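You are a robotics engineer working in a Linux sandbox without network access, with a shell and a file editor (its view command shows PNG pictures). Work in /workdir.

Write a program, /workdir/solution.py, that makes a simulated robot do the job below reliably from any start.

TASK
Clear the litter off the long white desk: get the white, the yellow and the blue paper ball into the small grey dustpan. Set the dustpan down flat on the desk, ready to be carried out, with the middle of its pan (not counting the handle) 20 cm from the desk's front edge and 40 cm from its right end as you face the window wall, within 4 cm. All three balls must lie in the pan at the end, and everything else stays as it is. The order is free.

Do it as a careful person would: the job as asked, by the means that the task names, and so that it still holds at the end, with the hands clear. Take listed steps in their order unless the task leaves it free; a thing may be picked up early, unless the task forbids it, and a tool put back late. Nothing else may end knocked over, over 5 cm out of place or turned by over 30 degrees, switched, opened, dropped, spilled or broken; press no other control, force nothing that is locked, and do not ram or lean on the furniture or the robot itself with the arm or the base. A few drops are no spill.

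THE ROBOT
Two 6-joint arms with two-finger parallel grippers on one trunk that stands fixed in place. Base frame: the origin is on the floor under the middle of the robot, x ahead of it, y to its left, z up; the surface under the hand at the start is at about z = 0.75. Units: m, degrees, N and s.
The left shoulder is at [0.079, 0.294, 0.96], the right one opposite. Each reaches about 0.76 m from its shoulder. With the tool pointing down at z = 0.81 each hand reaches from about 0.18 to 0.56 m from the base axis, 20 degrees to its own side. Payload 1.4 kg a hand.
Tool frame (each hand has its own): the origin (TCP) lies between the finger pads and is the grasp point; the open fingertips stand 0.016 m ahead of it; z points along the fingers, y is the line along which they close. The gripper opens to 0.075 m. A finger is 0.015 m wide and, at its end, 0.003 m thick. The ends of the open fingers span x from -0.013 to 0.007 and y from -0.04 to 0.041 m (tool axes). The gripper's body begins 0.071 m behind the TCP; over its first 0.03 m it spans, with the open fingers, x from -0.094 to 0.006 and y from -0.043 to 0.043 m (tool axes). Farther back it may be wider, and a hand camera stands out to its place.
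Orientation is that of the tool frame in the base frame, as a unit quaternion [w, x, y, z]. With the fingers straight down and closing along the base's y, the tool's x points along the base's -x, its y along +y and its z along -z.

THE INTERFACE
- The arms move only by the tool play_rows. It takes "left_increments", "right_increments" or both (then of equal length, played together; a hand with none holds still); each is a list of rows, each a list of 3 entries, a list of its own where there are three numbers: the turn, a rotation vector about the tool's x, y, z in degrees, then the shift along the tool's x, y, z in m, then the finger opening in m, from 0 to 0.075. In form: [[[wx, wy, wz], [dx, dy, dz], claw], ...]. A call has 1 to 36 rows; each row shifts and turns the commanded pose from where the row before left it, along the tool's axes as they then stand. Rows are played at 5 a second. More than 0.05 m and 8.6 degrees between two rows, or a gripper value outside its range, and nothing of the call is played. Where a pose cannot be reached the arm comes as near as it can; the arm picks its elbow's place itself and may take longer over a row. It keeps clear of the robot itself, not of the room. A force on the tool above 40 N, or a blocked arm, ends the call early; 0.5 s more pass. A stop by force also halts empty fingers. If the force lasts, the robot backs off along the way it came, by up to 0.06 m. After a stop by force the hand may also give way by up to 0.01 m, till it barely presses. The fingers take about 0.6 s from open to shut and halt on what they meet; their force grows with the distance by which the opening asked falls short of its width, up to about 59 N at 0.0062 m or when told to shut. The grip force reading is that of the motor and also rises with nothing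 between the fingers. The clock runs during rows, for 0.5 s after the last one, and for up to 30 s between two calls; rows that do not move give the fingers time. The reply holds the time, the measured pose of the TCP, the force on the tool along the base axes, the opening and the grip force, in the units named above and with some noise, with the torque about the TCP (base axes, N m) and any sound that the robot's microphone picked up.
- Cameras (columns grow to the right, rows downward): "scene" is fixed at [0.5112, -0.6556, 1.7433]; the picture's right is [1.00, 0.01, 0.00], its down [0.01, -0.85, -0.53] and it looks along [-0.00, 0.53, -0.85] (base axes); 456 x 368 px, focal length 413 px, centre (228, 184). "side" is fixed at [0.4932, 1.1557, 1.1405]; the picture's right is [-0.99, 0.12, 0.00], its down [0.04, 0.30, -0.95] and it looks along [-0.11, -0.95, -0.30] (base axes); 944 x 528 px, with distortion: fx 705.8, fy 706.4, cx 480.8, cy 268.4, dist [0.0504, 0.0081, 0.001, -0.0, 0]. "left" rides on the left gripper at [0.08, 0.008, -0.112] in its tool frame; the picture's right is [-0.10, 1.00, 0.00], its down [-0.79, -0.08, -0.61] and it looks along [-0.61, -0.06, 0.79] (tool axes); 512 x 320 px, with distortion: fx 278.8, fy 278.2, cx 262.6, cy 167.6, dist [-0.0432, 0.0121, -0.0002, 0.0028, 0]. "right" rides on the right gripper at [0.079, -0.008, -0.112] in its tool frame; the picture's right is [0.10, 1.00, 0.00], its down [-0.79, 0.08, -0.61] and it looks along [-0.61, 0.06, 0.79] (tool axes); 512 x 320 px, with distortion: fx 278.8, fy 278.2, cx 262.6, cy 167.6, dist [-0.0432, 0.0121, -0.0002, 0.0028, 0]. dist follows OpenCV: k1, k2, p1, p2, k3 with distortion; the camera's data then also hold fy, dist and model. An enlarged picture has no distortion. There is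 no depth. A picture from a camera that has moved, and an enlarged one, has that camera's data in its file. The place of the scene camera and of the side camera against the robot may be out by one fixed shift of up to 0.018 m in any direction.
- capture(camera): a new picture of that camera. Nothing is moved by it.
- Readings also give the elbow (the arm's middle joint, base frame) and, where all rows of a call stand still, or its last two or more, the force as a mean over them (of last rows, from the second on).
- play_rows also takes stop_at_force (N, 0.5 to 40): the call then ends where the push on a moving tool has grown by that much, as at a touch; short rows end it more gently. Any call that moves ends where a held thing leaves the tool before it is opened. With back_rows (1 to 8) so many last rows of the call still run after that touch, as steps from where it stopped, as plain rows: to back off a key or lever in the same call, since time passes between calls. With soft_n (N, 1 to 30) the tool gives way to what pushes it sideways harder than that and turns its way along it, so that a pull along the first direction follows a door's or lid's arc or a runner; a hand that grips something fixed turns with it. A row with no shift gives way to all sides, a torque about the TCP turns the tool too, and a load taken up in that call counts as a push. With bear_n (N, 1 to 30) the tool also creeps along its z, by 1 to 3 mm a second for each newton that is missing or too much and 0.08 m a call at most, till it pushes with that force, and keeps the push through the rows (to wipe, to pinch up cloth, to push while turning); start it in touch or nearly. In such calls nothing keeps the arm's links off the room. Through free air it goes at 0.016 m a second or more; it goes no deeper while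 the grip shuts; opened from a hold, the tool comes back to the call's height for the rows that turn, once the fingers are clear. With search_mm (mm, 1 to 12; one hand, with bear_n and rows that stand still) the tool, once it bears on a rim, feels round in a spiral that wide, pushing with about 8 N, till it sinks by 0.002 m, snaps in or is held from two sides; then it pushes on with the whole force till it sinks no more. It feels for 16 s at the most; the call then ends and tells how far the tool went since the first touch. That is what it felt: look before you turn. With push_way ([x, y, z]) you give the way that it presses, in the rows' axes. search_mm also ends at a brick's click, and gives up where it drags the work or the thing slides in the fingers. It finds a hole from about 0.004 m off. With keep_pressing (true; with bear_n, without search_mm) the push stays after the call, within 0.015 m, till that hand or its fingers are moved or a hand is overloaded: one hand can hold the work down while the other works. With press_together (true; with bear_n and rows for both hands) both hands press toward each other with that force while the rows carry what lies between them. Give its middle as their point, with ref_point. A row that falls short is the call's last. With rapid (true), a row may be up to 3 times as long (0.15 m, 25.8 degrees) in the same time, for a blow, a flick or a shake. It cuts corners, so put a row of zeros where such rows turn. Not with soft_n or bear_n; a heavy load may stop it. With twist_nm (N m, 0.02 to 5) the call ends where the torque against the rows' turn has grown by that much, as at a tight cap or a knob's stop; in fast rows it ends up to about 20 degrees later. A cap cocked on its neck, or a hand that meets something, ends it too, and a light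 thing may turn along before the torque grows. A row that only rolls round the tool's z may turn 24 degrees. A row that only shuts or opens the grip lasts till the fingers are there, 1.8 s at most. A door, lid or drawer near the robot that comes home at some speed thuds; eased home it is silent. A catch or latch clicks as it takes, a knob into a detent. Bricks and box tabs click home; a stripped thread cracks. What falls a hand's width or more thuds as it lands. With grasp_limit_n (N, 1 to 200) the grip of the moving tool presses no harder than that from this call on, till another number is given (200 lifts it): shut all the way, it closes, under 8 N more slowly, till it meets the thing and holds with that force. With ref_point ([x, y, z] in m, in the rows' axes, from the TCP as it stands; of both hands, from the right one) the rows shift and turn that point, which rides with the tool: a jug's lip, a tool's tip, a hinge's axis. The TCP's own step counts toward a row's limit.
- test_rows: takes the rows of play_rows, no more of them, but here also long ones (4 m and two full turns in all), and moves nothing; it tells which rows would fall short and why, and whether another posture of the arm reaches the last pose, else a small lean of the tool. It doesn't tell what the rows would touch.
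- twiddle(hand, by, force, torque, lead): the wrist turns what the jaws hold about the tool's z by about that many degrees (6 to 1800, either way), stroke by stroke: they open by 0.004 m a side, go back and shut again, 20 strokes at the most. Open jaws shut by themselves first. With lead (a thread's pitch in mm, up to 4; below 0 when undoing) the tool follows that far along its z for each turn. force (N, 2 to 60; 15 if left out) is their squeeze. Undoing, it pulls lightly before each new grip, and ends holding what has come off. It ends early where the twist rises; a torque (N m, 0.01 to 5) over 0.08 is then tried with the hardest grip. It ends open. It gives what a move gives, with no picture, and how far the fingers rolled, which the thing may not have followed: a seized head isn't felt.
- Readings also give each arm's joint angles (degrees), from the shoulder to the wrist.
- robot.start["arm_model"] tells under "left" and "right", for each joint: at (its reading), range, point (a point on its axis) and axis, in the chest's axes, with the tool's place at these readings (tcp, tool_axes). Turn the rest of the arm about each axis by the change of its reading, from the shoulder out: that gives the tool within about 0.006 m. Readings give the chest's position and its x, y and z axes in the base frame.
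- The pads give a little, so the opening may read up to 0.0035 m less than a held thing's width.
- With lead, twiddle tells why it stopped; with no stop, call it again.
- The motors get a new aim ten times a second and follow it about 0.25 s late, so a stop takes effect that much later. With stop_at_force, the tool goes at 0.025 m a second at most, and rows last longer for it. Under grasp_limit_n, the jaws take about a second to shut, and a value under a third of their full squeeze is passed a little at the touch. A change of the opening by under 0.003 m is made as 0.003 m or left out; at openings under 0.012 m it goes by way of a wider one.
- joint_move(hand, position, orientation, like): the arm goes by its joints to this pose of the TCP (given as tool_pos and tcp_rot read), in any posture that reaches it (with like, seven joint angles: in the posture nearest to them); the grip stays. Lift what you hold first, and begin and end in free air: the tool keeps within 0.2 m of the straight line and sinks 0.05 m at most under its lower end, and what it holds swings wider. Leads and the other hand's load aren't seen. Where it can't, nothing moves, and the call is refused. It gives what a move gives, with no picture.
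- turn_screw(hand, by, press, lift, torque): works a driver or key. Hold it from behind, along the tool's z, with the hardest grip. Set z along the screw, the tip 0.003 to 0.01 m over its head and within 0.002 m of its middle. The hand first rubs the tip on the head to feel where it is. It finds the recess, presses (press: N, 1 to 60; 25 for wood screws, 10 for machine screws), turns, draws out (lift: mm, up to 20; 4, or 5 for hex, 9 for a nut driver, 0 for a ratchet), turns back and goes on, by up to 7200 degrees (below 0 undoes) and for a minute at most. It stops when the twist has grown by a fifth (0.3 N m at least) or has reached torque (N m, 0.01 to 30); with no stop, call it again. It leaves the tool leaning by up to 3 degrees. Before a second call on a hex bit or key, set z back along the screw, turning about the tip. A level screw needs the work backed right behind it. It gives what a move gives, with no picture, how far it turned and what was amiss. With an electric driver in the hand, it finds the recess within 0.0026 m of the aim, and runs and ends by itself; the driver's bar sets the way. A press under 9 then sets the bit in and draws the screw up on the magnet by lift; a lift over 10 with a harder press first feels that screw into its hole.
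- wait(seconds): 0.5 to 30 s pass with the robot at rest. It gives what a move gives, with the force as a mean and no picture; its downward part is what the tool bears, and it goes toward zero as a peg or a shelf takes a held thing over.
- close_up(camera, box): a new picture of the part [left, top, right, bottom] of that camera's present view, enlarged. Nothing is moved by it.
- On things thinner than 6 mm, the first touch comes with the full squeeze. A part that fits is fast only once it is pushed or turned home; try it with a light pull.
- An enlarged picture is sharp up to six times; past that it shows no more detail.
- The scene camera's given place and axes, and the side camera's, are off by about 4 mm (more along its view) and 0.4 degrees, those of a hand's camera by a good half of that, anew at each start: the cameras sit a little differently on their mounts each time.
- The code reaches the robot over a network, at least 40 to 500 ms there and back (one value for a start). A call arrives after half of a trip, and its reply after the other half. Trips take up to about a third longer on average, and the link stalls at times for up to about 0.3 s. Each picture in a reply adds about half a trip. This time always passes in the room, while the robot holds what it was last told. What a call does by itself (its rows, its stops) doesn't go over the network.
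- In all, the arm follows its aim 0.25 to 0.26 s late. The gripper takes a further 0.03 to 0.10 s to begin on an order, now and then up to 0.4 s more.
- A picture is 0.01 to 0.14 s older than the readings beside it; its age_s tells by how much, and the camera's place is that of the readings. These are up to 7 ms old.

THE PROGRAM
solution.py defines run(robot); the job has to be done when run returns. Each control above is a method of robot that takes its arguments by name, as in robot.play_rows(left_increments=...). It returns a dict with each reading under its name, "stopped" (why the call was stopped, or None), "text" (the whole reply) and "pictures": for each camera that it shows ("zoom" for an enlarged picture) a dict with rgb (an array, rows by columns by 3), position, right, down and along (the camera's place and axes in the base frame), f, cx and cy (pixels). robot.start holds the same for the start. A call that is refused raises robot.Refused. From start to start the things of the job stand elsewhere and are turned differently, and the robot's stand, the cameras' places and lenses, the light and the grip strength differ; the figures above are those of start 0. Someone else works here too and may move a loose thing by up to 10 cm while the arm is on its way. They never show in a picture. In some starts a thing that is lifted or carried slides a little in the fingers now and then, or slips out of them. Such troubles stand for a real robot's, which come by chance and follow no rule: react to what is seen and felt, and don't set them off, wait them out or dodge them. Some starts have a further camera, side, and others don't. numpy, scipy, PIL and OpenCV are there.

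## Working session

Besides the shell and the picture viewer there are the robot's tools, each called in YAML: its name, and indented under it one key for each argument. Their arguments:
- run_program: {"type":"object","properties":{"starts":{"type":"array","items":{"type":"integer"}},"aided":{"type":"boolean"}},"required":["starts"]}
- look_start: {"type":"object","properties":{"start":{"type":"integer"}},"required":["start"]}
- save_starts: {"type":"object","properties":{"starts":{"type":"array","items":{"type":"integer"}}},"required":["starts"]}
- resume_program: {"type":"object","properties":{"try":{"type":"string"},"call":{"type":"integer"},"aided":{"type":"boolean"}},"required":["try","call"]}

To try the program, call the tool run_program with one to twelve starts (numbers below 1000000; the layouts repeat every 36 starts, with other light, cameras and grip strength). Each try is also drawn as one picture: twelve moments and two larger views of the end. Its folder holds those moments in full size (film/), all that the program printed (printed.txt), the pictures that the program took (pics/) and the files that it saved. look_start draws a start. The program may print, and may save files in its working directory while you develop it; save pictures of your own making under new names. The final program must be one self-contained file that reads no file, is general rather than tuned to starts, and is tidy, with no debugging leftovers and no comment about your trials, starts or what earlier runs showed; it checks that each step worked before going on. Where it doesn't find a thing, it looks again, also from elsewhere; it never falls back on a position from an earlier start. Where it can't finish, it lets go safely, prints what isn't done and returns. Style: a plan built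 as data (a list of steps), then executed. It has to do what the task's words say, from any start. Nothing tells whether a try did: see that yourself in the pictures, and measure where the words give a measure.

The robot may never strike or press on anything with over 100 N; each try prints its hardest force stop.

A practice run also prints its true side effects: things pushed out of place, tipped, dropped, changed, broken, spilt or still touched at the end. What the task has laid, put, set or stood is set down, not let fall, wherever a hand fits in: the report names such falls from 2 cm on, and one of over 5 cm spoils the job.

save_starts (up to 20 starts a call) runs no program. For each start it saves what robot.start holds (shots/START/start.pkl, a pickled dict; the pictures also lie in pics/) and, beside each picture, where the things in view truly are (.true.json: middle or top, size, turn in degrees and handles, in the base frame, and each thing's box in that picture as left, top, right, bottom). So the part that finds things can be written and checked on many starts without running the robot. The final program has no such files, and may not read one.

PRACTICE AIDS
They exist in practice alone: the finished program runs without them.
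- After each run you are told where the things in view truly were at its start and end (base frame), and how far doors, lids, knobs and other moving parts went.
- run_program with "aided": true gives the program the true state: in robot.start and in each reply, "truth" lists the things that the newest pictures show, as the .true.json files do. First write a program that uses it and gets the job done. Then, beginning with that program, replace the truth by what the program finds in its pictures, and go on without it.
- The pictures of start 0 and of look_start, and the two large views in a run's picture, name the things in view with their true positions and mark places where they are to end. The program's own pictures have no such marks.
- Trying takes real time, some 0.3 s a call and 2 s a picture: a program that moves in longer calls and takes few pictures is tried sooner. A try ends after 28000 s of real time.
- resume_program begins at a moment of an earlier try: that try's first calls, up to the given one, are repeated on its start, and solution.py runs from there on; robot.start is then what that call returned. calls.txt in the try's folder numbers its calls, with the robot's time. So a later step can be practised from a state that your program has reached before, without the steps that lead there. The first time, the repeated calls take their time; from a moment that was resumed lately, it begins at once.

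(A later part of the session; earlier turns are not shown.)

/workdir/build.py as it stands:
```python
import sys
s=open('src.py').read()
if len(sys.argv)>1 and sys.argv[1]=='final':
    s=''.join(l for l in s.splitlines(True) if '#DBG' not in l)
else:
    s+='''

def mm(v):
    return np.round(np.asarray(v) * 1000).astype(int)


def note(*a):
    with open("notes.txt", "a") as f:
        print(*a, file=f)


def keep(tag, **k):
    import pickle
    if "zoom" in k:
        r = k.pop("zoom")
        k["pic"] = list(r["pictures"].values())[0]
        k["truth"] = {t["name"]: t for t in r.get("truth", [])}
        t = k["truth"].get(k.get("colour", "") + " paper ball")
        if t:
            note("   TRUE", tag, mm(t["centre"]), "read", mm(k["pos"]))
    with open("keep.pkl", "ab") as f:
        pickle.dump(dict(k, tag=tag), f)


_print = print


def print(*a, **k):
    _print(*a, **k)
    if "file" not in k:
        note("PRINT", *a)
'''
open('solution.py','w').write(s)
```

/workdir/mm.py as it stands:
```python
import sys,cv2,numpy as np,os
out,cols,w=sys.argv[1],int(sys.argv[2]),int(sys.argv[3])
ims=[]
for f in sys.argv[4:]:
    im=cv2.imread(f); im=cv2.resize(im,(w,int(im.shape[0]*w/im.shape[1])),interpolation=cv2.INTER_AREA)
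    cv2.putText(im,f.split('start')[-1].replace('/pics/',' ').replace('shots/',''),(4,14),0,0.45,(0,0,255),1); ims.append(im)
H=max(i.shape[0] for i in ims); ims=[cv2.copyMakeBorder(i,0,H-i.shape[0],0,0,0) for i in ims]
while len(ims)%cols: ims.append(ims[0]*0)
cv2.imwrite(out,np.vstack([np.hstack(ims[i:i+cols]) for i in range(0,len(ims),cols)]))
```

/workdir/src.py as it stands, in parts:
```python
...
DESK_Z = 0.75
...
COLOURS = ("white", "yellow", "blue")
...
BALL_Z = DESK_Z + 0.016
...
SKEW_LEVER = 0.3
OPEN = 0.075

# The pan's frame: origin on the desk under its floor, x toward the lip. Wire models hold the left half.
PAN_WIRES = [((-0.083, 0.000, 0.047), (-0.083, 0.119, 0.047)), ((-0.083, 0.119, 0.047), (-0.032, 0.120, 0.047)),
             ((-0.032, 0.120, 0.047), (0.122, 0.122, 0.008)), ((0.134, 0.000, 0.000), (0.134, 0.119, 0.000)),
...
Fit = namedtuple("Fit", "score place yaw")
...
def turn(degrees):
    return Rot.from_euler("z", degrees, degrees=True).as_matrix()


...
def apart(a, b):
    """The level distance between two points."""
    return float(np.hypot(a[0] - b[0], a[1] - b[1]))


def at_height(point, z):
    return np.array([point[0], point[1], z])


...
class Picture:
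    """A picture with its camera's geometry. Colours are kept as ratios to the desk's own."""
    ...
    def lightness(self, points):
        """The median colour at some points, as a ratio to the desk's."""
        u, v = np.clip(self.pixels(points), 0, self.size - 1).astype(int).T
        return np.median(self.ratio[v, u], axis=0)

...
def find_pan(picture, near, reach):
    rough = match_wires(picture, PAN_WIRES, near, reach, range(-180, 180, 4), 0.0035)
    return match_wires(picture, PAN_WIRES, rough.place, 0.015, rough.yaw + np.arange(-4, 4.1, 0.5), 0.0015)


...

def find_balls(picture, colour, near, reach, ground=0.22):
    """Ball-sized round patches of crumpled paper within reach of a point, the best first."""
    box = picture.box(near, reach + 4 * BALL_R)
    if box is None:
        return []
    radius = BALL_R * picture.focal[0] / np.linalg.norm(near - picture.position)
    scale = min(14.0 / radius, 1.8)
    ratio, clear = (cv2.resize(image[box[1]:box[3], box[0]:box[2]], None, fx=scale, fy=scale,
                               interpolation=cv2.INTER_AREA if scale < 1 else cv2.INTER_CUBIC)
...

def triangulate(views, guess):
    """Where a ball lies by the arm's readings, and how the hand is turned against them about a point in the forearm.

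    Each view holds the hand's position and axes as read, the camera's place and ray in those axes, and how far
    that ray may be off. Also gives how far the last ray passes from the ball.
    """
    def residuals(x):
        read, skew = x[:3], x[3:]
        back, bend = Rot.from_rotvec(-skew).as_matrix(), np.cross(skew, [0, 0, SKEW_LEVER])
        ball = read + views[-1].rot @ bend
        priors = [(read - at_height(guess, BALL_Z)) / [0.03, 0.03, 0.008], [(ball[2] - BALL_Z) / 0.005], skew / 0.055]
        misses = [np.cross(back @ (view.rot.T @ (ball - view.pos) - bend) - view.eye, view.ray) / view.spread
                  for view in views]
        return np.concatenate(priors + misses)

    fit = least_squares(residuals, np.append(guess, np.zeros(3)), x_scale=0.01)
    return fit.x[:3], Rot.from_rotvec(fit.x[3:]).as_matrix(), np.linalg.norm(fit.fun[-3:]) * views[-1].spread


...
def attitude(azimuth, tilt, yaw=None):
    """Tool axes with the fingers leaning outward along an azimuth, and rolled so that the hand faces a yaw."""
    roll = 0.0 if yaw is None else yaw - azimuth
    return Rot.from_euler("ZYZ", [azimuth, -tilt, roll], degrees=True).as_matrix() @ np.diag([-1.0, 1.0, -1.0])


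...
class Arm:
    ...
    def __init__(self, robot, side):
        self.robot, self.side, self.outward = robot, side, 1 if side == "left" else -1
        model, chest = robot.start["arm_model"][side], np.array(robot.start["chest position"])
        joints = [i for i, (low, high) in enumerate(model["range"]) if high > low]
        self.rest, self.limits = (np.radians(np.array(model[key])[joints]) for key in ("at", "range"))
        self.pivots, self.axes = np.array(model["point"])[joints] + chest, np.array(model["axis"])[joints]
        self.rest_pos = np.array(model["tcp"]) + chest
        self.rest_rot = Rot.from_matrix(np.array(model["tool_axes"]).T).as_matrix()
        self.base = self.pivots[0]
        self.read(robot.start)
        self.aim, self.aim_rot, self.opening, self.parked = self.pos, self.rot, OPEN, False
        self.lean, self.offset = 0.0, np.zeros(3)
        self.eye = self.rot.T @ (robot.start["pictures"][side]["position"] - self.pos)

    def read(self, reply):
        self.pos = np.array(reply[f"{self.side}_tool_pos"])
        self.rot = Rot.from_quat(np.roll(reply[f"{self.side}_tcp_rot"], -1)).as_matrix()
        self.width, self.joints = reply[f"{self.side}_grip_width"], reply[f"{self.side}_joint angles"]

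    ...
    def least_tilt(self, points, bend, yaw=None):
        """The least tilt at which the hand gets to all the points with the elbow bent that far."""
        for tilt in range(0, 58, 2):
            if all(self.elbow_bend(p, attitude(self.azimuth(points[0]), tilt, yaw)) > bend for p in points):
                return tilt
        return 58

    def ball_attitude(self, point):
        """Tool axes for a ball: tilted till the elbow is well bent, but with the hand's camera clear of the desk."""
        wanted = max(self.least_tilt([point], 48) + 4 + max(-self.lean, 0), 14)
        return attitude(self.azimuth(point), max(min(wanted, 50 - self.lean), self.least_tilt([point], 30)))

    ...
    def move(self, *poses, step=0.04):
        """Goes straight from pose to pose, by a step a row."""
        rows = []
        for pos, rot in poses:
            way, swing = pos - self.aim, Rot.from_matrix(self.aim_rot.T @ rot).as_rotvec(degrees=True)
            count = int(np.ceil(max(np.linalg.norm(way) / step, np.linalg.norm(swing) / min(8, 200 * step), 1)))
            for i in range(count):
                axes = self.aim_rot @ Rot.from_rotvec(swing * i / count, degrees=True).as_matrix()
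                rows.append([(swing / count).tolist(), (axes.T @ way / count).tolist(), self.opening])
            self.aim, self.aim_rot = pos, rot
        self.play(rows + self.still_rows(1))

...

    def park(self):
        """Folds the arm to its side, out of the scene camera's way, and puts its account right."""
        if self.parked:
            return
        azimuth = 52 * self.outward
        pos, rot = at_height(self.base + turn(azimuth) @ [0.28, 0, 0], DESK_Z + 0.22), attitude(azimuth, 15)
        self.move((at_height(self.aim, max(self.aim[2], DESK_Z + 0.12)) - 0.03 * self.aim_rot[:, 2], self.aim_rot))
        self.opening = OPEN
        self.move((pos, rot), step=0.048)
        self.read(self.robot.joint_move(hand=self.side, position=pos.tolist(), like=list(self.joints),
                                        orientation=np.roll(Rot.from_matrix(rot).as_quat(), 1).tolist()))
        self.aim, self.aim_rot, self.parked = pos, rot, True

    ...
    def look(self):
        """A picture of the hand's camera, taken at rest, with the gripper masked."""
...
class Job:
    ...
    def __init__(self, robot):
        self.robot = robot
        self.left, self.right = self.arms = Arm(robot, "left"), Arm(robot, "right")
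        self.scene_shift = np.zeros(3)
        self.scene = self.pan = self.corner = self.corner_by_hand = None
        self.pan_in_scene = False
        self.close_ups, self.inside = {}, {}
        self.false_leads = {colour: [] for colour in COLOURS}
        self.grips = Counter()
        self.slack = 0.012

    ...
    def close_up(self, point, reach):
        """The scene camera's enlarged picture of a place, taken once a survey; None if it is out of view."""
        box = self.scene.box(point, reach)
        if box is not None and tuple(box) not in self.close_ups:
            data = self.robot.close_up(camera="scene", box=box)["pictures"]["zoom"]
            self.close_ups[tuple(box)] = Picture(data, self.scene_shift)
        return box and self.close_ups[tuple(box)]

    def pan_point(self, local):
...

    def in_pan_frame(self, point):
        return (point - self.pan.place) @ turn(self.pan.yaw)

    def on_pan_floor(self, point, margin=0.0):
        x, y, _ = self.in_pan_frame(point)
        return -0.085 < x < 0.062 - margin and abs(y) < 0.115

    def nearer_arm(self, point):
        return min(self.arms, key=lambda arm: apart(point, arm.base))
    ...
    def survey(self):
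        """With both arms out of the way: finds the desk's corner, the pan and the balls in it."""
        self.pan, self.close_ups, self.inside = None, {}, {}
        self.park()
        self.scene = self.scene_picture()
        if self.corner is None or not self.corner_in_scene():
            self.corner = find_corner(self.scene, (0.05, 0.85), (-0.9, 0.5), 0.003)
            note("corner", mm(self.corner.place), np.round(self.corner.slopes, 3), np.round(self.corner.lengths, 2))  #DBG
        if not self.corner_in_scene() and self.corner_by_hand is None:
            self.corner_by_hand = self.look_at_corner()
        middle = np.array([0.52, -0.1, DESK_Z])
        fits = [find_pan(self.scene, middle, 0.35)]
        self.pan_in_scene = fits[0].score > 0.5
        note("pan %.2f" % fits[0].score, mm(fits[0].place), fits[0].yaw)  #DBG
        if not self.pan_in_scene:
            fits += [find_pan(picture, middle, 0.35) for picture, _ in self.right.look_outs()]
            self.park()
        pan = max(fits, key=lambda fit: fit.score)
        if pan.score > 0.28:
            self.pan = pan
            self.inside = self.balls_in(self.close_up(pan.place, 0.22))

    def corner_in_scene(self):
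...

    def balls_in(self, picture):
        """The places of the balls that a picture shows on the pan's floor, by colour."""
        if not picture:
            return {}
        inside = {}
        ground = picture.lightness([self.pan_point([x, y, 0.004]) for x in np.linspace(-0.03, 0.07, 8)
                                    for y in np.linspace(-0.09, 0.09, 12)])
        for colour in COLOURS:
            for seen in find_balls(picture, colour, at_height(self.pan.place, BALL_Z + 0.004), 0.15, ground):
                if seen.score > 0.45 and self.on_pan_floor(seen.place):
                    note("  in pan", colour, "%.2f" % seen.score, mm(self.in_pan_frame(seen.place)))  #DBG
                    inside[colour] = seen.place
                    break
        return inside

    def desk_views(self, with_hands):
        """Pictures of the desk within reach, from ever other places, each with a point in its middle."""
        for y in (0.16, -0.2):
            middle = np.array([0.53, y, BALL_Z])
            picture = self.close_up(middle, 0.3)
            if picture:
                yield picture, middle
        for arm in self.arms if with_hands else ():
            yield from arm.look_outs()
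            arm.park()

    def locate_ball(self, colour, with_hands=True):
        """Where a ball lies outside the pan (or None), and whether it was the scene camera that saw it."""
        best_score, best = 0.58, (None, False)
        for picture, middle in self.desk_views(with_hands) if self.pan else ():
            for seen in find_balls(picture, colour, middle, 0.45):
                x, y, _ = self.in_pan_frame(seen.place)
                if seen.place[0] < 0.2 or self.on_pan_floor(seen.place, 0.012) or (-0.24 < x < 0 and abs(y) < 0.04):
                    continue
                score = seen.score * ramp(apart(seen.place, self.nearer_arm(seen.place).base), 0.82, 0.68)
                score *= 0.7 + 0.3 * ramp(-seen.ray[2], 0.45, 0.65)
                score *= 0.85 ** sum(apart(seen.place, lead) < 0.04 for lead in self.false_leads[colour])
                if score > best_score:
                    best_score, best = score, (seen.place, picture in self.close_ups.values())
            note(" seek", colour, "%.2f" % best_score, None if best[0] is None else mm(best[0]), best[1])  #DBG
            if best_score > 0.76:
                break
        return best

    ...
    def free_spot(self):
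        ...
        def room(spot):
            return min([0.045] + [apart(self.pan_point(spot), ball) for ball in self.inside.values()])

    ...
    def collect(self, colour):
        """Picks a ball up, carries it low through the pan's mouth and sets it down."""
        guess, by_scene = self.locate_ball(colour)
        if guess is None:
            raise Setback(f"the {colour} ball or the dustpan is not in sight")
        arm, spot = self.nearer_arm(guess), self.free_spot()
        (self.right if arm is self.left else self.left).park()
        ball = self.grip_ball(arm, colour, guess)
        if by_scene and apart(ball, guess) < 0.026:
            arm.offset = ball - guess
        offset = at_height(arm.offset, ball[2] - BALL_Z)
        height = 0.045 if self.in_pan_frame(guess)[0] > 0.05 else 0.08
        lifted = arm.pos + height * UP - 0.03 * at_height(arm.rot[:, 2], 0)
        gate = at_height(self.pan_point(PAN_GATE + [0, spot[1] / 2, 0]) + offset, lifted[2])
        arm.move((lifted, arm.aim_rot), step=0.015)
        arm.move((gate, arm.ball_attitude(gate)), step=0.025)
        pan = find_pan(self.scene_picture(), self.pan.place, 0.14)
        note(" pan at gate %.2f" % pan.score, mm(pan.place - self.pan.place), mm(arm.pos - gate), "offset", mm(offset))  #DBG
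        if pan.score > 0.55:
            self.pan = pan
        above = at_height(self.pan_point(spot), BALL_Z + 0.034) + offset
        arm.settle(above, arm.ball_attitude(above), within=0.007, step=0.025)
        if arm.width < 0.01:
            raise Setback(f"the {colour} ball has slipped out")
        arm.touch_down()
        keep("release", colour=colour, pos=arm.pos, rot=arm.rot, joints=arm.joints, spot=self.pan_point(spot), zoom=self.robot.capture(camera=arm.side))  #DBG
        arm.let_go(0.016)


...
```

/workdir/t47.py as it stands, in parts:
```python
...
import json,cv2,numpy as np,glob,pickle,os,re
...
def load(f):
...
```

View /workdir/pics/m3.png

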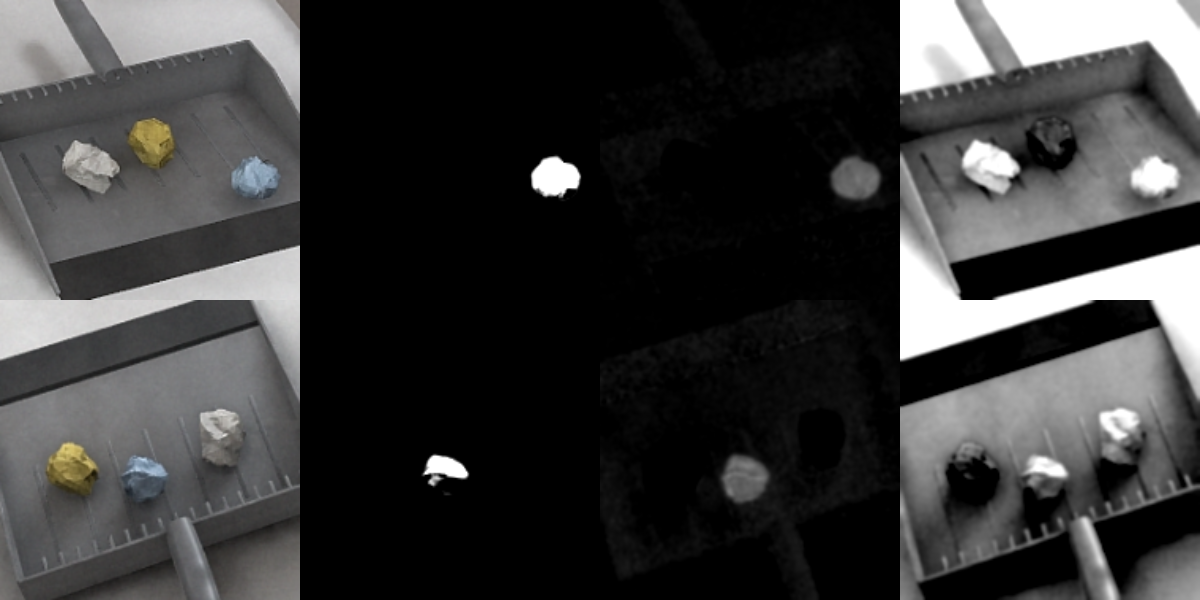

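```bash
cd /workdir && cp src_v4.py src.py && grep -n "DBG" src.py | cut -c1-170; python - <<'E'
s=open('src.py').read()
def rep(a,b,n=1):
    global s
    assert s.count(a)==n,(a,s.count(a))
    s=s.replace(a,b)
# the floor's lightness counts for the white ball alone
rep('''OPEN = 0.075
''','''OPEN = 0.075
DARKEST_PAPER = 0.22
PARK_AZIMUTH = 52
''')
rep("def find_balls(picture, colour, near, reach, ground=0.22):","def find_balls(picture, colour, near, reach, ground=DARKEST_PAPER):")
a=s.index("    def balls_in(self, picture):"); b=s.index("    def desk_views(")
s=s[:a]+'''    def look_into_pan(self):
        """The balls in the pan as the left hand sees them through its mouth."""
        arm, middle = self.left, at_height(self.pan.place, BALL_Z)
        pos = middle + turn(arm.azimuth(middle)) @ [-0.16, 0, 0.14]
        arm.move((pos, attitude(arm.azimuth(pos), arm.least_tilt([pos], 45))), step=0.048)
        picture = arm.look()
        arm.park()
        pan = find_pan(picture, self.pan.place, 0.08)
        return balls_in(picture, pan) if pan.score > 0.28 else {}

'''+s[b:]
rep('''def triangulate(views, guess):''','''def in_frame(pan, point):
    return (point - pan.place) @ turn(pan.yaw)


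def on_pan_floor(local, margin=0.0):
    return -0.085 < local[0] < 0.062 - margin and abs(local[1]) < 0.115


def balls_in(picture, pan):
    """The balls that a picture shows on the pan's floor: by colour, their places in the pan's frame."""
    floor = picture.lightness([pan.place + turn(pan.yaw) @ [x, y, 0.004] for x in np.linspace(-0.03, 0.07, 8)
                               for y in np.linspace(-0.09, 0.09, 12)])
    inside = {}
    for colour in COLOURS:
        ground = floor if colour == "white" else DARKEST_PAPER
        for seen in find_balls(picture, colour, at_height(pan.place, BALL_Z + 0.004), 0.15, ground):
            if seen.score > 0.45 and on_pan_floor(in_frame(pan, seen.place)):
                inside[colour] = in_frame(pan, seen.place)
                break
    return inside


def triangulate(views, guess):''')
rep('''    def in_pan_frame(self, point):
        return (point - self.pan.place) @ turn(self.pan.yaw)

    def on_pan_floor(self, point, margin=0.0):
        x, y, _ = self.in_pan_frame(point)
        return -0.085 < x < 0.062 - margin and abs(y) < 0.115

''','')
rep('''            self.inside = self.balls_in(self.close_up(pan.place, 0.22))
''','''            picture = self.close_up(pan.place, 0.22) if self.pan_in_scene else None
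            self.inside = balls_in(picture, pan) if picture else {}
            if self.carried - self.inside.keys():
                self.inside = {**self.look_into_pan(), **self.inside}
''')
rep('''                x, y, _ = self.in_pan_frame(seen.place)
                if seen.place[0] < 0.2 or self.on_pan_floor(seen.place, 0.012) or (-0.24 < x < 0 and abs(y) < 0.04):''',
'''                x, y, _ = in_frame(self.pan, seen.place)
                if seen.place[0] < 0.2 or on_pan_floor((x, y), 0.012) or (-0.24 < x < 0 and abs(y) < 0.04):''')
rep("apart(self.pan_point(spot), ball) for ball","apart(spot, ball) for ball")
rep("self.in_pan_frame(guess)[0]","in_frame(self.pan, guess)[0]")
rep('''        self.grips = Counter()
''','''        self.grips, self.carried = Counter(), set()
''')
rep('''        arm.move((gate, arm.ball_attitude(gate)), step=0.025)
''','''        arm.move((gate, arm.ball_attitude(gate)), step=0.025)
        self.carried.add(colour)
''')
# parking
rep('''        self.eye = self.rot.T @ (robot.start["pictures"][side]["position"] - self.pos)
''','''        self.eye = self.rot.T @ (robot.start["pictures"][side]["position"] - self.pos)
        to_scene_camera = self.outward * self.azimuth(robot.start["pictures"]["scene"]["position"])
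        self.aside = np.clip(to_scene_camera - 10, PARK_AZIMUTH, 85)
''')
rep('''        """Goes straight from pose to pose, by a step a row."""
        rows = []
''','''        """Goes straight from pose to pose, by a step a row."""
        if self.parked and self.aside > PARK_AZIMUTH:
            poses = (self.folded(PARK_AZIMUTH), *poses)
        rows = []
''')
rep('''    def park(self):
        """Folds the arm to its side, out of the scene camera's way, and puts its account right."""
        if self.parked:
            return
        azimuth = 52 * self.outward
        pos, rot = at_height(self.base + turn(azimuth) @ [0.28, 0, 0], DESK_Z + 0.22), attitude(azimuth, 15)
''','''    def folded(self, outward_by):
        azimuth = self.outward * outward_by
        return at_height(self.base + turn(azimuth) @ [0.28, 0, 0], DESK_Z + 0.22), attitude(azimuth, 15)

    def park(self):
        """Folds the arm to its side and puts its account right.

        If the scene camera stands behind that side, the arm swings on toward it, so that it hides none of the desk.
        """
        if self.parked:
            return
''')
rep('''        self.move((pos, rot), step=0.048)
        self.read(self.robot.joint_move(''','''        self.move(self.folded(PARK_AZIMUTH), step=0.048)
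        pos, rot = self.folded(self.aside)
        self.read(self.robot.joint_move(''')
open('src.py','w').write(s)
E
grep -v '#DBG' src.py > lib.py; python -c "import lib"; sed -n '/    def survey/,/    def corner_in_scene/p' src.py
cat > t51.py <<'E'
import cv2,numpy as np,pickle
cv2.setNumThreads(1)
from t47 import load
from multiprocessing import Pool
import lib as s
def one(r):
    run,b,pan=r; pan=s.Fit(*pan); P=s.Picture(load(b)); o={'white':[]}
    for c in s.COLOURS[1:]:
        o[c]=[(t.score,*s.in_frame(pan,t.place)[:2]) for t in s.find_balls(P,c,s.at_height(pan.place,s.BALL_Z+0.004),0.15) if s.on_pan_floor(s.in_frame(pan,t.place))]
    return o
if __name__=='__main__':
    R=pickle.load(open('panzooms2.pkl','rb'))
    with Pool(2) as p: O=p.map(one,R,8)
    pickle.dump(O,open('inpan_lib.pkl','wb'))
E
OMP_NUM_THREADS=1 OPENBLAS_NUM_THREADS=1 python t51.py; python t49.py | sed 's/np.float64//g' | tail -6 | cut -c1-900
```

```text
390:                note("   reach", [v for k, v in reply.items() if "out of reach" in k])  #DBG
415:        note("   settle", mm(self.pos - pos), mm(self.aim - pos), np.round(self.joints)[[1, 3, 4]])  #DBG
427:            note("   down", mm(self.pos - before), mm(self.pos[2] - DESK_Z))  #DBG
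468:            note("   moving", mm(self.pos + self.rot @ self.eye - data["position"]))  #DBG
536:            note("corner", mm(self.corner.place), np.round(self.corner.slopes, 3), np.round(self.corner.lengths, 2))  #DBG
542:        note("pan %.2f" % fits[0].score, mm(fits[0].place), fits[0].yaw)  #DBG
562:                note("hand corner", mm(corner.place), np.round(corner.slopes, 3), np.round(corner.lengths, 2))  #DBG
596:                    note("  in pan", colour, "%.2f" % seen.score, mm(self.in_pan_frame(seen.place)))  #DBG
625:            note(" seek", colour, "%.2f" % best_score, None if best[0] is None else mm(best[0]), best[1])  #DBG
642:        note("pan off", mm(self.pan_point(PAN_MIDDLE) - goal))  #DBG
660:            note(" handle %.2f" % handle.score, mm(handle.place - expected), handle.yaw - self.pan.yaw, "tilt", tilt)  #DBG
670:        note(" handle width", mm(arm.width), mm(arm.pos - handle.place))  #DBG
706:                note("  lost", found and found[0].score)  #DBG
713:            note("  view %.2f" % found[0].score, mm(ball), "lean %.1f miss %.1f tilt %.0f" % (tilt_of(arm.rot @ skew) - tilt_of(arm.rot), miss * 1000, tilt_of(arm.rot
714:            keep("view", colour=colour, n=len(views), guess=guess, view=tuple(views[-1]), joints=arm.joints, ball=ball, skew=skew)  #DBG
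737:        sight(ball, 0.02, 0.001)  #DBG
738:        keep("grasp", colour=colour, pos=arm.pos, rot=arm.rot, width=arm.width, zoom=self.robot.capture(camera=arm.side))  #DBG
740:        note(" ball width", mm(arm.width))  #DBG
769:        note(" pan at gate %.2f" % pan.score, mm(pan.place - self.pan.place), mm(arm.pos - gate), "offset", mm(offset))  #DBG
777:        keep("release", colour=colour, pos=arm.pos, rot=arm.rot, joints=arm.joints, spot=self.pan_point(spot), zoom=self.robot.capture(camera=arm.side))  #DBG
796:        note("==", step.aim)  #DBG
    def survey(self):
        """With both arms out of the way: finds the desk's corner, the pan and the balls in it."""
        self.pan, self.close_ups, self.inside = None, {}, {}
        self.park()
        self.scene = self.scene_picture()
        if self.corner is None or not self.corner_in_scene():
            self.corner = find_corner(self.scene, (0.05, 0.85), (-0.9, 0.5), 0.003)
            note("corner", mm(self.corner.place), np.round(self.corner.slopes, 3), np.round(self.corner.lengths, 2))  #DBG
        if not self.corner_in_scene() and self.corner_by_hand is None:
            self.corner_by_hand = self.look_at_corner()
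        middle = np.array([0.52, -0.1, DESK_Z])
        fits = [find_pan(self.scene, middle, 0.35)]
        self.pan_in_scene = fits[0].score > 0.5
        note("pan %.2f" % fits[0].score, mm(fits[0].place), fits[0].yaw)  #DBG
        if not self.pan_in_scene:
            fits += [find_pan(picture, middle, 0.35) for picture, _ in self.right.look_outs()]
            self.park()
        pan = max(fits, key=lambda fit: fit.score)
        if pan.score > 0.28:
            self.pan = pan
            picture = self.close_up(pan.place, 0.22) if self.pan_in_scene else None
            self.inside = balls_in(picture, pan) if picture else {}
            if self.carried - self.inside.keys():
                self.inside = {**self.look_into_pan(), **self.inside}

    def corner_in_scene(self):
yellow old [535   0   0   0   0   0   0   0   0   0   1   8  18  24  68  53] 
     new [535   0   0   0   0   0   0   0   0   0   0   0   0   3  16 153]
    []
blue old [496   1   0   1   3   0   0   1   1   5   3   9   6  12  67 102] 
     new [428  20  20  10   9   5   4   2   1   0   0   0   0   1  22 185]
    [('019:110/009', (0.0), (0.31)), ('019:110/043', (0.0), (0.3)), ('019:110/075', (0.0), (0.34)), ('019:111/009', (0.0), (0.47)), ('019:111/036', (0.0), (0.37)), ('019:114/009', (0.0), (0.32)), ('019:114/032', (0.0), (0.51)), ('019:114/063', (0.0), (0.47)), ('019:114/095', (0.0), (0.37)), ('019:116/009', (0.0), (0.42)), ('019:116/033', (0.0), (0.49)), ('019:116/057', (0.0), (0.38)), ('019:116/089', (0.0), (0.46)), ('020:129/056', (0.0), (0.32)), ('021:116/009', (0.0), (0.42)), ('021:116/033', (0.0), (0.51)), ('021:116/065', (0.0), (0.48)), ('021:129/066', (0.0), (0.32)), ('022:136/009', (0.0), (0.32)), ('022:140/068', (0.0), (0.53)), ('022:142/009', (0.0), (0.41)), ('023:1157/009', (0.0),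 (0.36)), ('023:1157/032', (0.0), (0.32)), ('023:1157/061', (0.0), (0.34)), ('023:1160/009', (0.0), (0.4)), ('024:2044/009', (0.0), (0.44)), ('024:2044/034', (0.0), (0.32)), ('024:2044/065', (0.0), (0.
```

```bash
cd /workdir && cat > t52.py <<'E'
import cv2,numpy as np,pickle
cv2.setNumThreads(1)
from t47 import load
from multiprocessing import Pool
import lib as s
R=pickle.load(open('panzooms2.pkl','rb')); A=pickle.load(open('inpan_final_v4.pkl','rb')); B=pickle.load(open('inpan_lib.pkl','rb'))
top=lambda o:max([t[0] for t in o]+[0])
T=[i for i in range(len(R)) if 0.3<top(A[i]['blue'])<0.82]; F=[i for i in range(len(R)) if top(A[i]['blue'])<0.3 and top(B[i]['blue'])>0.25]
K=(1,0.85,0.75,0.65,0.55)
def one(i):
    run,b,pan=R[i]; pan=s.Fit(*pan); P=s.Picture(load(b))
    g=P.lightness([pan.place+s.turn(pan.yaw)@[x,y,0.004] for x in np.linspace(-0.03,0.07,8) for y in np.linspace(-0.09,0.09,12)])
    return [top([(t.score,) for t in s.find_balls(P,'blue',s.at_height(pan.place,s.BALL_Z+0.004),0.15,g*k) if s.on_pan_floor(s.in_frame(pan,t.place))]) for k in K]
if __name__=='__main__':
    with Pool(2) as p: t=np.array(p.map(one,T)); f=np.array(p.map(one,F))
    print(len(T),len(F)); print(K); print('true lowest\n',np.sort(t,0)[:4].round(2)); print('false highest\n',np.sort(f,0)[-4:].round(2))
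E
OMP_NUM_THREADS=1 OPENBLAS_NUM_THREADS=1 python t52.py
```

```text
24 51
(1, 0.85, 0.75, 0.65, 0.55)
true lowest
 [[0.38 0.48 0.63 0.78 0.85]
 [0.43 0.49 0.65 0.82 0.86]
 [0.45 0.54 0.65 0.82 0.89]
 [0.45 0.54 0.67 0.83 0.91]]
false highest
 [[0.   0.   0.13 0.38 0.49]
 [0.   0.   0.13 0.4  0.5 ]
 [0.   0.   0.14 0.42 0.53]
 [0.   0.   0.29 0.46 0.57]]
```

```bash
cd /workdir && python - <<'E'
s=open('src.py').read()
def rep(a,b,n=1):
    global s
    assert s.count(a)==n,(a,s.count(a))
    s=s.replace(a,b)
rep("DARKEST_PAPER = 0.22\n","")
rep("ground=DARKEST_PAPER","ground=0.22")
rep('ground = floor if colour == "white" else DARKEST_PAPER','ground = floor if colour == "white" else 0.75 * floor')
rep('''                inside[colour] = in_frame(pan, seen.place)
''','''                inside[colour] = in_frame(pan, seen.place)
                note("  in pan", colour, "%.2f" % seen.score, mm(inside[colour]))  #DBG
''')
rep('''        return balls_in(picture, pan) if pan.score > 0.28 else {}''','''        note(" HAND LOOK %.2f" % pan.score, mm(pan.place - self.pan.place), pan.yaw - self.pan.yaw, "tilt %.0f" % arm.least_tilt([pos], 45))  #DBG
        return balls_in(picture, pan) if pan.score > 0.28 else {}''')
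open('src.py','w').write(s)
E
python build.py && sed -i 's/if self.carried - self.inside.keys():/if self.carried:/' solution.py && grep -n "if self.carried" solution.py
```

```text
578:            if self.carried:
```

run_program:
  starts: [4065,5006,5013,4066,5005]

```text
start 4065: the program ran to its end; ended at 201 s after 132 calls; force stops 0; side effects: none; picture: runs/037_start4065/film.png
truly, at the start (base frame, m): white paper ball middle [0.506, 0.154, 0.766], turned 99.0 degrees; dustpan top [0.61, -0.092, 0.755], turned 90.0 degrees; yellow paper ball middle [0.593, 0.077, 0.766], turned 80.0 degrees; blue paper ball middle [0.691, 0.207, 0.766], turned -41.0 degrees; small dustpan middle [0.61, -0.13, 0.782], turned 90.0 degrees; long desk top top [0.57, 0.08, 0.75], turned -90.0 degrees; sponge middle [0.66, 0.31, 0.766]; yellow dust cloth middle [0.565, 0.465, 0.751], its own corners [[0.461, 0.554, 0.751], [0.474, 0.367, 0.751], [0.66, 0.385, 0.758], [0.649, 0.569, 0.751]], 96% lying open; spray cleaner trigger middle [0.696, 0.427, 0.975], turned to -0.0 degrees (shut 0.0, open 20.0)
truly, at the end (base frame, m): white paper ball middle [0.49, -0.07, 0.77], turned 79.0 degrees; dustpan top [0.436, -0.088, 0.755], turned 88.0 degrees; yellow paper ball middle [0.434, -0.085, 0.77], turned 56.0 degrees; blue paper ball middle [0.38, -0.057, 0.769], turned -82.0 degrees; small dustpan middle [0.435, -0.126, 0.782], turned 88.0 degrees; long desk top top [0.57, 0.08, 0.75], turned -90.0 degrees; yellow dust cloth middle [0.565, 0.465, 0.751], its own corners [[0.461, 0.554, 0.751], [0.474, 0.367, 0.751], [0.66, 0.385, 0.758], [0.649, 0.569, 0.751]], 96% lying open
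truly, parts that move: spray cleaner trigger turns from 0 (shut) to 20 (open) degrees: -0 at the start, -0 to -0 on the way, -0 at the end; desk fan speed dial turns from 0 (shut) to 120 (open) degrees: 0 at the start, 0 to 0 on the way, 0 at the end; desk fan vanes turns from 0 (shut) to 180 (open) degrees: 0 at the start, 0 to 0 on the way, 0 at the end; desk lamp switch slides from 0 (shut) to 2 (open) mm: -0 at the start, -0 to -0 on the way, -0 at the end
Done.

start 5006: the program ran to its end; ended at 221 s after 135 calls; force stops 0; side effects: none; picture: runs/037_start5006/film.png
truly, at the start (base frame, m): white paper ball middle [0.44, 0.175, 0.766], turned -64.0 degrees; dustpan top [0.495, -0.048, 0.755], turned 91.0 degrees; yellow paper ball middle [0.547, 0.15, 0.766], turned -22.0 degrees; blue paper ball middle [0.55, 0.243, 0.766], turned -12.0 degrees; small dustpan middle [0.496, -0.086, 0.782], turned 91.0 degrees; long desk top top [0.57, 0.08, 0.75], turned -90.0 degrees; yellow dust cloth middle [0.565, 0.465, 0.751], its own corners [[0.461, 0.554, 0.751], [0.474, 0.367, 0.751], [0.66, 0.385, 0.758], [0.649, 0.569, 0.751]], 96% lying open
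truly, at the end (base frame, m): white paper ball middle [0.451, -0.12, 0.769], turned -94.0 degrees; dustpan top [0.401, -0.112, 0.755], turned 90.0 degrees; yellow paper ball middle [0.335, -0.106, 0.77], turned -60.0 degrees; blue paper ball middle [0.387, -0.131, 0.769], turned -53.0 degrees; small dustpan middle [0.402, -0.15, 0.782], turned 90.0 degrees; long desk top top [0.57, 0.08, 0.75], turned -90.0 degrees; yellow dust cloth middle [0.565, 0.465, 0.751], its own corners [[0.461, 0.554, 0.751], [0.474, 0.367, 0.751], [0.66, 0.385, 0.758], [0.649, 0.569, 0.751]], 96% lying open
truly, parts that move: desk fan speed dial turns from 0 (shut) to 120 (open) degrees: 0 at the start, 0 to 0 on the way, 0 at the end; desk fan vanes turns from 0 (shut) to 180 (open) degrees: 0 at the start, 0 to 0 on the way, 0 at the end; desk lamp switch slides from 0 (shut) to 2 (open) mm: -0 at the start, -0 to -0 on the way, -0 at the end; spray cleaner trigger turns from 0 (shut) to 20 (open) degrees: -0 at the start, -0 to -0 on the way, -0 at the end
Done.

start 5013: the program ran to its end; ended at 243 s after 123 calls; force stops 0; side effects: none; picture: runs/037_start5013/film.png
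truly, at the start (base frame, m): white paper ball middle [0.453, 0.176, 0.766], turned -33.0 degrees; dustpan top [0.495, -0.189, 0.755], turned 12.0 degrees; yellow paper ball middle [0.613, 0.113, 0.766], turned -61.0 degrees; blue paper ball middle [0.545, 0.133, 0.766], turned 97.0 degrees; small dustpan middle [0.458, -0.197, 0.782], turned 12.0 degrees; long desk top top [0.57, -0.02, 0.75], turned -90.0 degrees; yellow dust cloth middle [0.565, 0.365, 0.751], its own corners [[0.461, 0.454, 0.751], [0.474, 0.267, 0.751], [0.66, 0.285, 0.758], [0.649, 0.469, 0.751]], 96% lying open; spray cleaner trigger middle [0.696, 0.327, 0.975], turned to -0.0 degrees (shut 0.0, open 20.0)
truly, at the end (base frame, m): white paper ball middle [0.459, -0.203, 0.771], turned -88.0 degrees; dustpan top [0.404, -0.204, 0.755], turned 89.0 degrees; yellow paper ball middle [0.355, -0.177, 0.77], turned -90.0 degrees; blue paper ball middle [0.412, -0.205, 0.77], turned 61.0 degrees; small dustpan middle [0.403, -0.242, 0.782], turned 89.0 degrees; long desk top top [0.57, -0.02, 0.75], turned -90.0 degrees
truly, parts that move: spray cleaner trigger turns from 0 (shut) to 20 (open) degrees: -0 at the start, -0 to -0 on the way, -0 at the end; desk fan speed dial turns from 0 (shut) to 120 (open) degrees: 0 at the start, 0 to 0 on the way, 0 at the end; desk fan vanes turns from 0 (shut) to 180 (open) degrees: 0 at the start, 0 to 0 on the way, 0 at the end; desk lamp switch slides from 0 (shut) to 2 (open) mm: -0 at the start, -0 to -0 on the way, -0 at the end
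Done.

start 4066: the program ran to its end; ended at 251 s after 153 calls; force stops 0; side effects: none; picture: runs/037_start4066/film.png
truly, at the start (base frame, m): white paper ball middle [0.529, 0.158, 0.766], turned 57.0 degrees; dustpan top [0.565, -0.087, 0.755], turned 1.0 degrees; yellow paper ball middle [0.664, 0.09, 0.766], turned -80.0 degrees; blue paper ball middle [0.659, 0.167, 0.766], turned 101.0 degrees; small dustpan middle [0.527, -0.087, 0.782], turned 1.0 degrees; long desk top top [0.57, 0.03, 0.75], turned -90.0 degrees; yellow dust cloth middle [0.565, 0.415, 0.751], its own corners [[0.461, 0.504, 0.751], [0.474, 0.317, 0.751], [0.66, 0.335, 0.758], [0.649, 0.519, 0.751]], 96% lying open; spray cleaner trigger middle [0.696, 0.377, 0.975], turned to -0.0 degrees (shut 0.0, open 20.0)
truly, at the end (base frame, m): white paper ball middle [0.455, -0.153, 0.77], turned 25.0 degrees; dustpan top [0.401, -0.157, 0.755], turned 90.0 degrees; yellow paper ball middle [0.329, -0.128, 0.77], turned -68.0 degrees; blue paper ball middle [0.393, -0.17, 0.769], turned 56.0 degrees; small dustpan middle [0.401, -0.195, 0.782], turned 90.0 degrees; long desk top top [0.57, 0.03, 0.75], turned -90.0 degrees; yellow dust cloth middle [0.565, 0.415, 0.751], its own corners [[0.461, 0.504, 0.751], [0.474, 0.317, 0.751], [0.66, 0.335, 0.758], [0.649, 0.519, 0.751]], 96% lying open
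truly, parts that move: spray cleaner trigger turns from 0 (shut) to 20 (open) degrees: -0 at the start, -0 to -0 on the way, -0 at the end; desk lamp switch slides from 0 (shut) to 2 (open) mm: -0 at the start, -0 to -0 on the way, -0 at the end; desk fan speed dial turns from 0 (shut) to 120 (open) degrees: 0 at the start, 0 to 0 on the way, 0 at the end; desk fan vanes turns from 0 (shut) to 180 (open) degrees: 0 at the start, 0 to 0 on the way, 0 at the end
Setback: stopped in row 2 (left hand): the held thing left the tool; the commanded pose is now the measured one
Done.

start 5005: the program ran to its end; ended at 193 s after 120 calls; force stops 0; side effects: none; picture: runs/037_start5005/film.png
truly, at the start (base frame, m): white paper ball middle [0.474, 0.075, 0.766], turned -155.0 degrees; dustpan top [0.514, -0.251, 0.755], turned 106.0 degrees; yellow paper ball middle [0.658, 0.007, 0.766], turned 88.0 degrees; blue paper ball middle [0.526, 0.177, 0.766], turned -44.0 degrees; small dustpan middle [0.524, -0.288, 0.782], turned 106.0 degrees; long desk top top [0.57, -0.07, 0.75], turned -90.0 degrees; yellow dust cloth middle [0.565, 0.315, 0.751], its own corners [[0.461, 0.404, 0.751], [0.474, 0.217, 0.751], [0.66, 0.235, 0.758], [0.649, 0.419, 0.751]], 96% lying open; sponge middle [0.66, 0.16, 0.766]; spray cleaner trigger middle [0.696, 0.277, 0.975], turned to -0.0 degrees (shut 0.0, open 20.0)
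truly, at the end (base frame, m): white paper ball middle [0.475, -0.262, 0.769], turned 139.0 degrees; dustpan top [0.403, -0.256, 0.755], turned 92.0 degrees; yellow paper ball middle [0.343, -0.216, 0.77], turned 88.0 degrees; blue paper ball middle [0.405, -0.242, 0.771], turned -111.0 degrees; small dustpan middle [0.404, -0.294, 0.782], turned 92.0 degrees; long desk top top [0.57, -0.07, 0.75], turned -90.0 degrees; yellow dust cloth middle [0.565, 0.315, 0.751], its own corners [[0.461, 0.404, 0.751], [0.474, 0.217, 0.751], [0.66, 0.235, 0.758], [0.649, 0.419, 0.751]], 96% lying open
truly, parts that move: spray cleaner trigger turns from 0 (shut) to 20 (open) degrees: -0 at the start, -0 to -0 on the way, -0 at the end; desk fan speed dial turns from 0 (shut) to 120 (open) degrees: 0 at the start, 0 to 0 on the way, 0 at the end; desk fan vanes turns from 0 (shut) to 180 (open) degrees: 0 at the start, 0 to 0 on the way, 0 at the end; desk lamp switch slides from 0 (shut) to 2 (open) mm: -0 at the start, -0 to -0 on the way, -0 at the end; blue chest top drawer slides from 0 (shut) to 280 (open) mm: 0 at the start, 0 to 0 on the way, 0 at the end
Done.
```

```bash
cd /workdir && for s in 4065 5006 5013 4066 5005; do echo "--- $s"; f=$(find runs/037_start$s -name notes.txt); grep -E "HAND LOOK|in pan|reach|^pan [01]" $f | tr -s ' ' | tr '\n' '|' | sed 's/|pan /\npan /g; s/in pan //g' | cut -c1-330; echo; done; grep -E "corner|handle|pan off" $(find runs/037_start4065 -name notes.txt) | head -14; a=runs/037_start4065/pics; ls $a | grep png | head -16 | tr '\n' ' '; python mm.py pics/m4.png 3 460 $(ls $a/*scene.png | sed -n 2p) $(ls $a/*right.png | sed -n 2,3p) $(ls $a/*scene.png | tail -1) $(ls $a/*left.png | tail -1) $(ls runs/037_start5005/pics/*left.png | tail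 -1)
```

```text
--- 4065
 reach ['row 1 (row 1: joint 4 at its end (1 is at the shoulder); short by 0.021 m and 0.0 degrees)']
pan 0.71 [615 -84 750] 91.0
pan 0.77 [ 432 -102 750] 88.5
pan 0.77 [ 431 -102 750] 89.5| white 0.73 [ 23 -64 20]| HAND LOOK 0.38 [0 0 0] -5.0 tilt 0| white 0.79 [ 18 -58 20]
pan 0.77 [ 431 -102 750] 89.5| white 0.76 [ 23 -63 20]| yellow 0.77 [ 8 0 20]| HAND LOOK 0.42 [ 0 -2 0] -5.0 tilt 0| white 0.80 [ 21 -56 20]| yellow 0.92 [ 3 4 20]
pan 0.75 [ 434 -100 750] 88.5| white 0.72 [ 22 -63 20]| yellow 0.78 [ 7 2 20]| blue 0.69 [35 58 20]| HAND LOOK 0.39 [-2 0 0] -4.0 tilt 0| white 0.80 [ 20 -58 20]| yellow 0.93 [ 0 3 20]| blue 0.99 [33 60 20]|

--- 5006
 reach ['row 1 (row 1: joint 4 at its end (1 is at the shoulder); short by 0.01 m and 0.0 degrees)']
pan 0.82 [506 -34 750] 91.0
pan 0.86 [ 397 -112 750] 90.0
pan 0.83 [ 399 -110 750] 90.0| white 0.80 [ 8 -49 20]| HAND LOOK 0.30 [-11 -12 0] -4.0 tilt 0| white 0.81 [ -5 -57 20]
pan 0.85 [ 400 -110 750] 90.0| white 0.81 [ 8 -49 20]| blue 0.59 [-9 16 20]| HAND LOOK 0.29 [-12 -10 0] -4.0 tilt 0| white 0.81 [ -6 -57 20]| blue 0.94 [-18 11 20]
pan 0.86 [ 400 -110 750] 90.0| white 0.82 [ 8 -49 20]| yellow 0.96 [14 69 20]| blue 0.59 [-11 14 20]| HAND LOOK 0.33 [-9 -9 0] -2.5 tilt 0| white 0.75 [ -9 -54 20]| yellow 0.98 [ 8 68 20]| blue 0.95 [-19 13 20]|

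--- 5013
pan 0.76 [ 494 -196 750] 14.5
pan 0.94 [ 406 -196 750] 88.5
pan 0.93 [ 406 -198 750] 88.5| white 0.90 [ -1 -58 20]| HAND LOOK 0.26 [-77 -35 0] -1.0 tilt 4
pan 0.93 [ 406 -198 750] 88.5| white 0.90 [ -1 -58 20]| blue 0.99 [ -2 -10 20]| HAND LOOK 0.26 [-77 -35 0] -0.5 tilt 4
pan 0.93 [ 406 -198 750] 88.5| white 0.89 [ -2 -57 20]| yellow 0.99 [27 48 20]| blue 0.98 [ -3 -10 20]| HAND LOOK 0.27 [-79 -37 0] -0.5 tilt 4|

--- 4066
 reach ['row 1 (row 1: joint 4 at its end (1 is at the shoulder); short by 0.012 m and 0.0 degrees)']
pan 0.65 [555 -90 750] 3.0
pan 0.95 [ 402 -149 750] 90.0
pan 0.95 [ 402 -149 750] 90.0| white 0.87 [ 3 -58 20]| HAND LOOK 0.39 [ 1 -2 0] 1.0 tilt 0| white 0.77 [ 9 -58 20]
pan 0.95 [ 404 -150 750] 90.0| white 0.88 [ 3 -57 20]| blue 0.98 [-16 7 20]| HAND LOOK 0.36 [ 1 -2 0] 1.5 tilt 0| white 0.75 [ 5 -56 20]| blue 0.94 [-14 8 20]
pan 0.95 [ 404 -150 750] 90.0| white 0.89 [ 3 -57 20]| blue 0.97 [-16 7 20]| HAND LOOK 0.38 [ 1 -2 0] 1.5 tilt 0| white 0.75 [ 5 -55 20]| blue 0.95 [-13 9 20]
pan 0.96 [ 404 -150 750] 90.0| white 0.89 [ 3 -57 20]| yellow 0.99 [28 73 20]| blue 0.98 [-16 6 20]| HAND LOOK 0.38 [-4 -4 0] 1.5 tilt 0| white 0.76 [ 6 -60 20]| yellow 1.00 [31 69 20]| blue 0.95 [-13 3 20]|

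--- 5005
pan 0.90 [ 524 -260 750] 105.5
pan 0.94 [ 402 -259 750] 91.5
pan 0.94 [ 402 -258 750] 91.5| white 0.84 [-12 -74 20]| HAND LOOK 0.37 [ -2 -23 0] -1.5 tilt 14| white 0.96 [-27 -92 20]
pan 0.94 [ 402 -259 750] 91.5| white 0.83 [-10 -73 20]| blue 0.97 [13 -3 20]| HAND LOOK 0.38 [ -2 -23 0] -1.5 tilt 16| white 0.94 [-27 -93 20]| blue 0.96 [ -1 -14 20]
pan 0.94 [ 402 -258 750] 91.5| white 0.83 [-12 -74 20]| yellow 0.82 [40 61 20]| blue 0.97 [10 -2 20]| HAND LOOK 0.37 [ -1 -23 0] -1.5 tilt 14| white 0.92 [-29 -92 20]| yellow 0.88 [34 58 20]| blue 0.99 [ -1 -14 20]|

corner [ 503 -498  750] [ 0.043 -0.003] [-0.01  0.24]
hand corner [ 192 -482  750] [ 0.058 -0.038] [0.15 0.38]
hand corner [ 192 -488  750] [ 0.099 -0.028] [0.07 0.15]
pan off [184  17   0]
 handle 0.65 [-11 -15   0] -3.0 tilt 20
 handle 0.60 [ -8 -20   0] -4.0 tilt 20
 handle width 28 [ 1  0 42]
corner [ 533 -519  750] [0.13  0.003] [0.05 0.24]
pan off [2 0 0]
corner [197  36 750] [ 0.013 -0.023] [0.12 0.17]
pan off [0 0 0]
corner [197  36 750] [ 0.013 -0.023] [0.12 0.17]
pan off [0 0 0]
corner [197  39 750] [ 0.013 -0.033] [0.12 0.17]
000_left.png 000_right.png 000_scene.png 000_side.png 008_scene.png 010_right.png 013_right.png 017_zoom.png 019_zoom.png 022_right.png 024_right.png 042_scene.png 043_zoom.png 044_zoom.png 047_left.png 049_left.png 
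```

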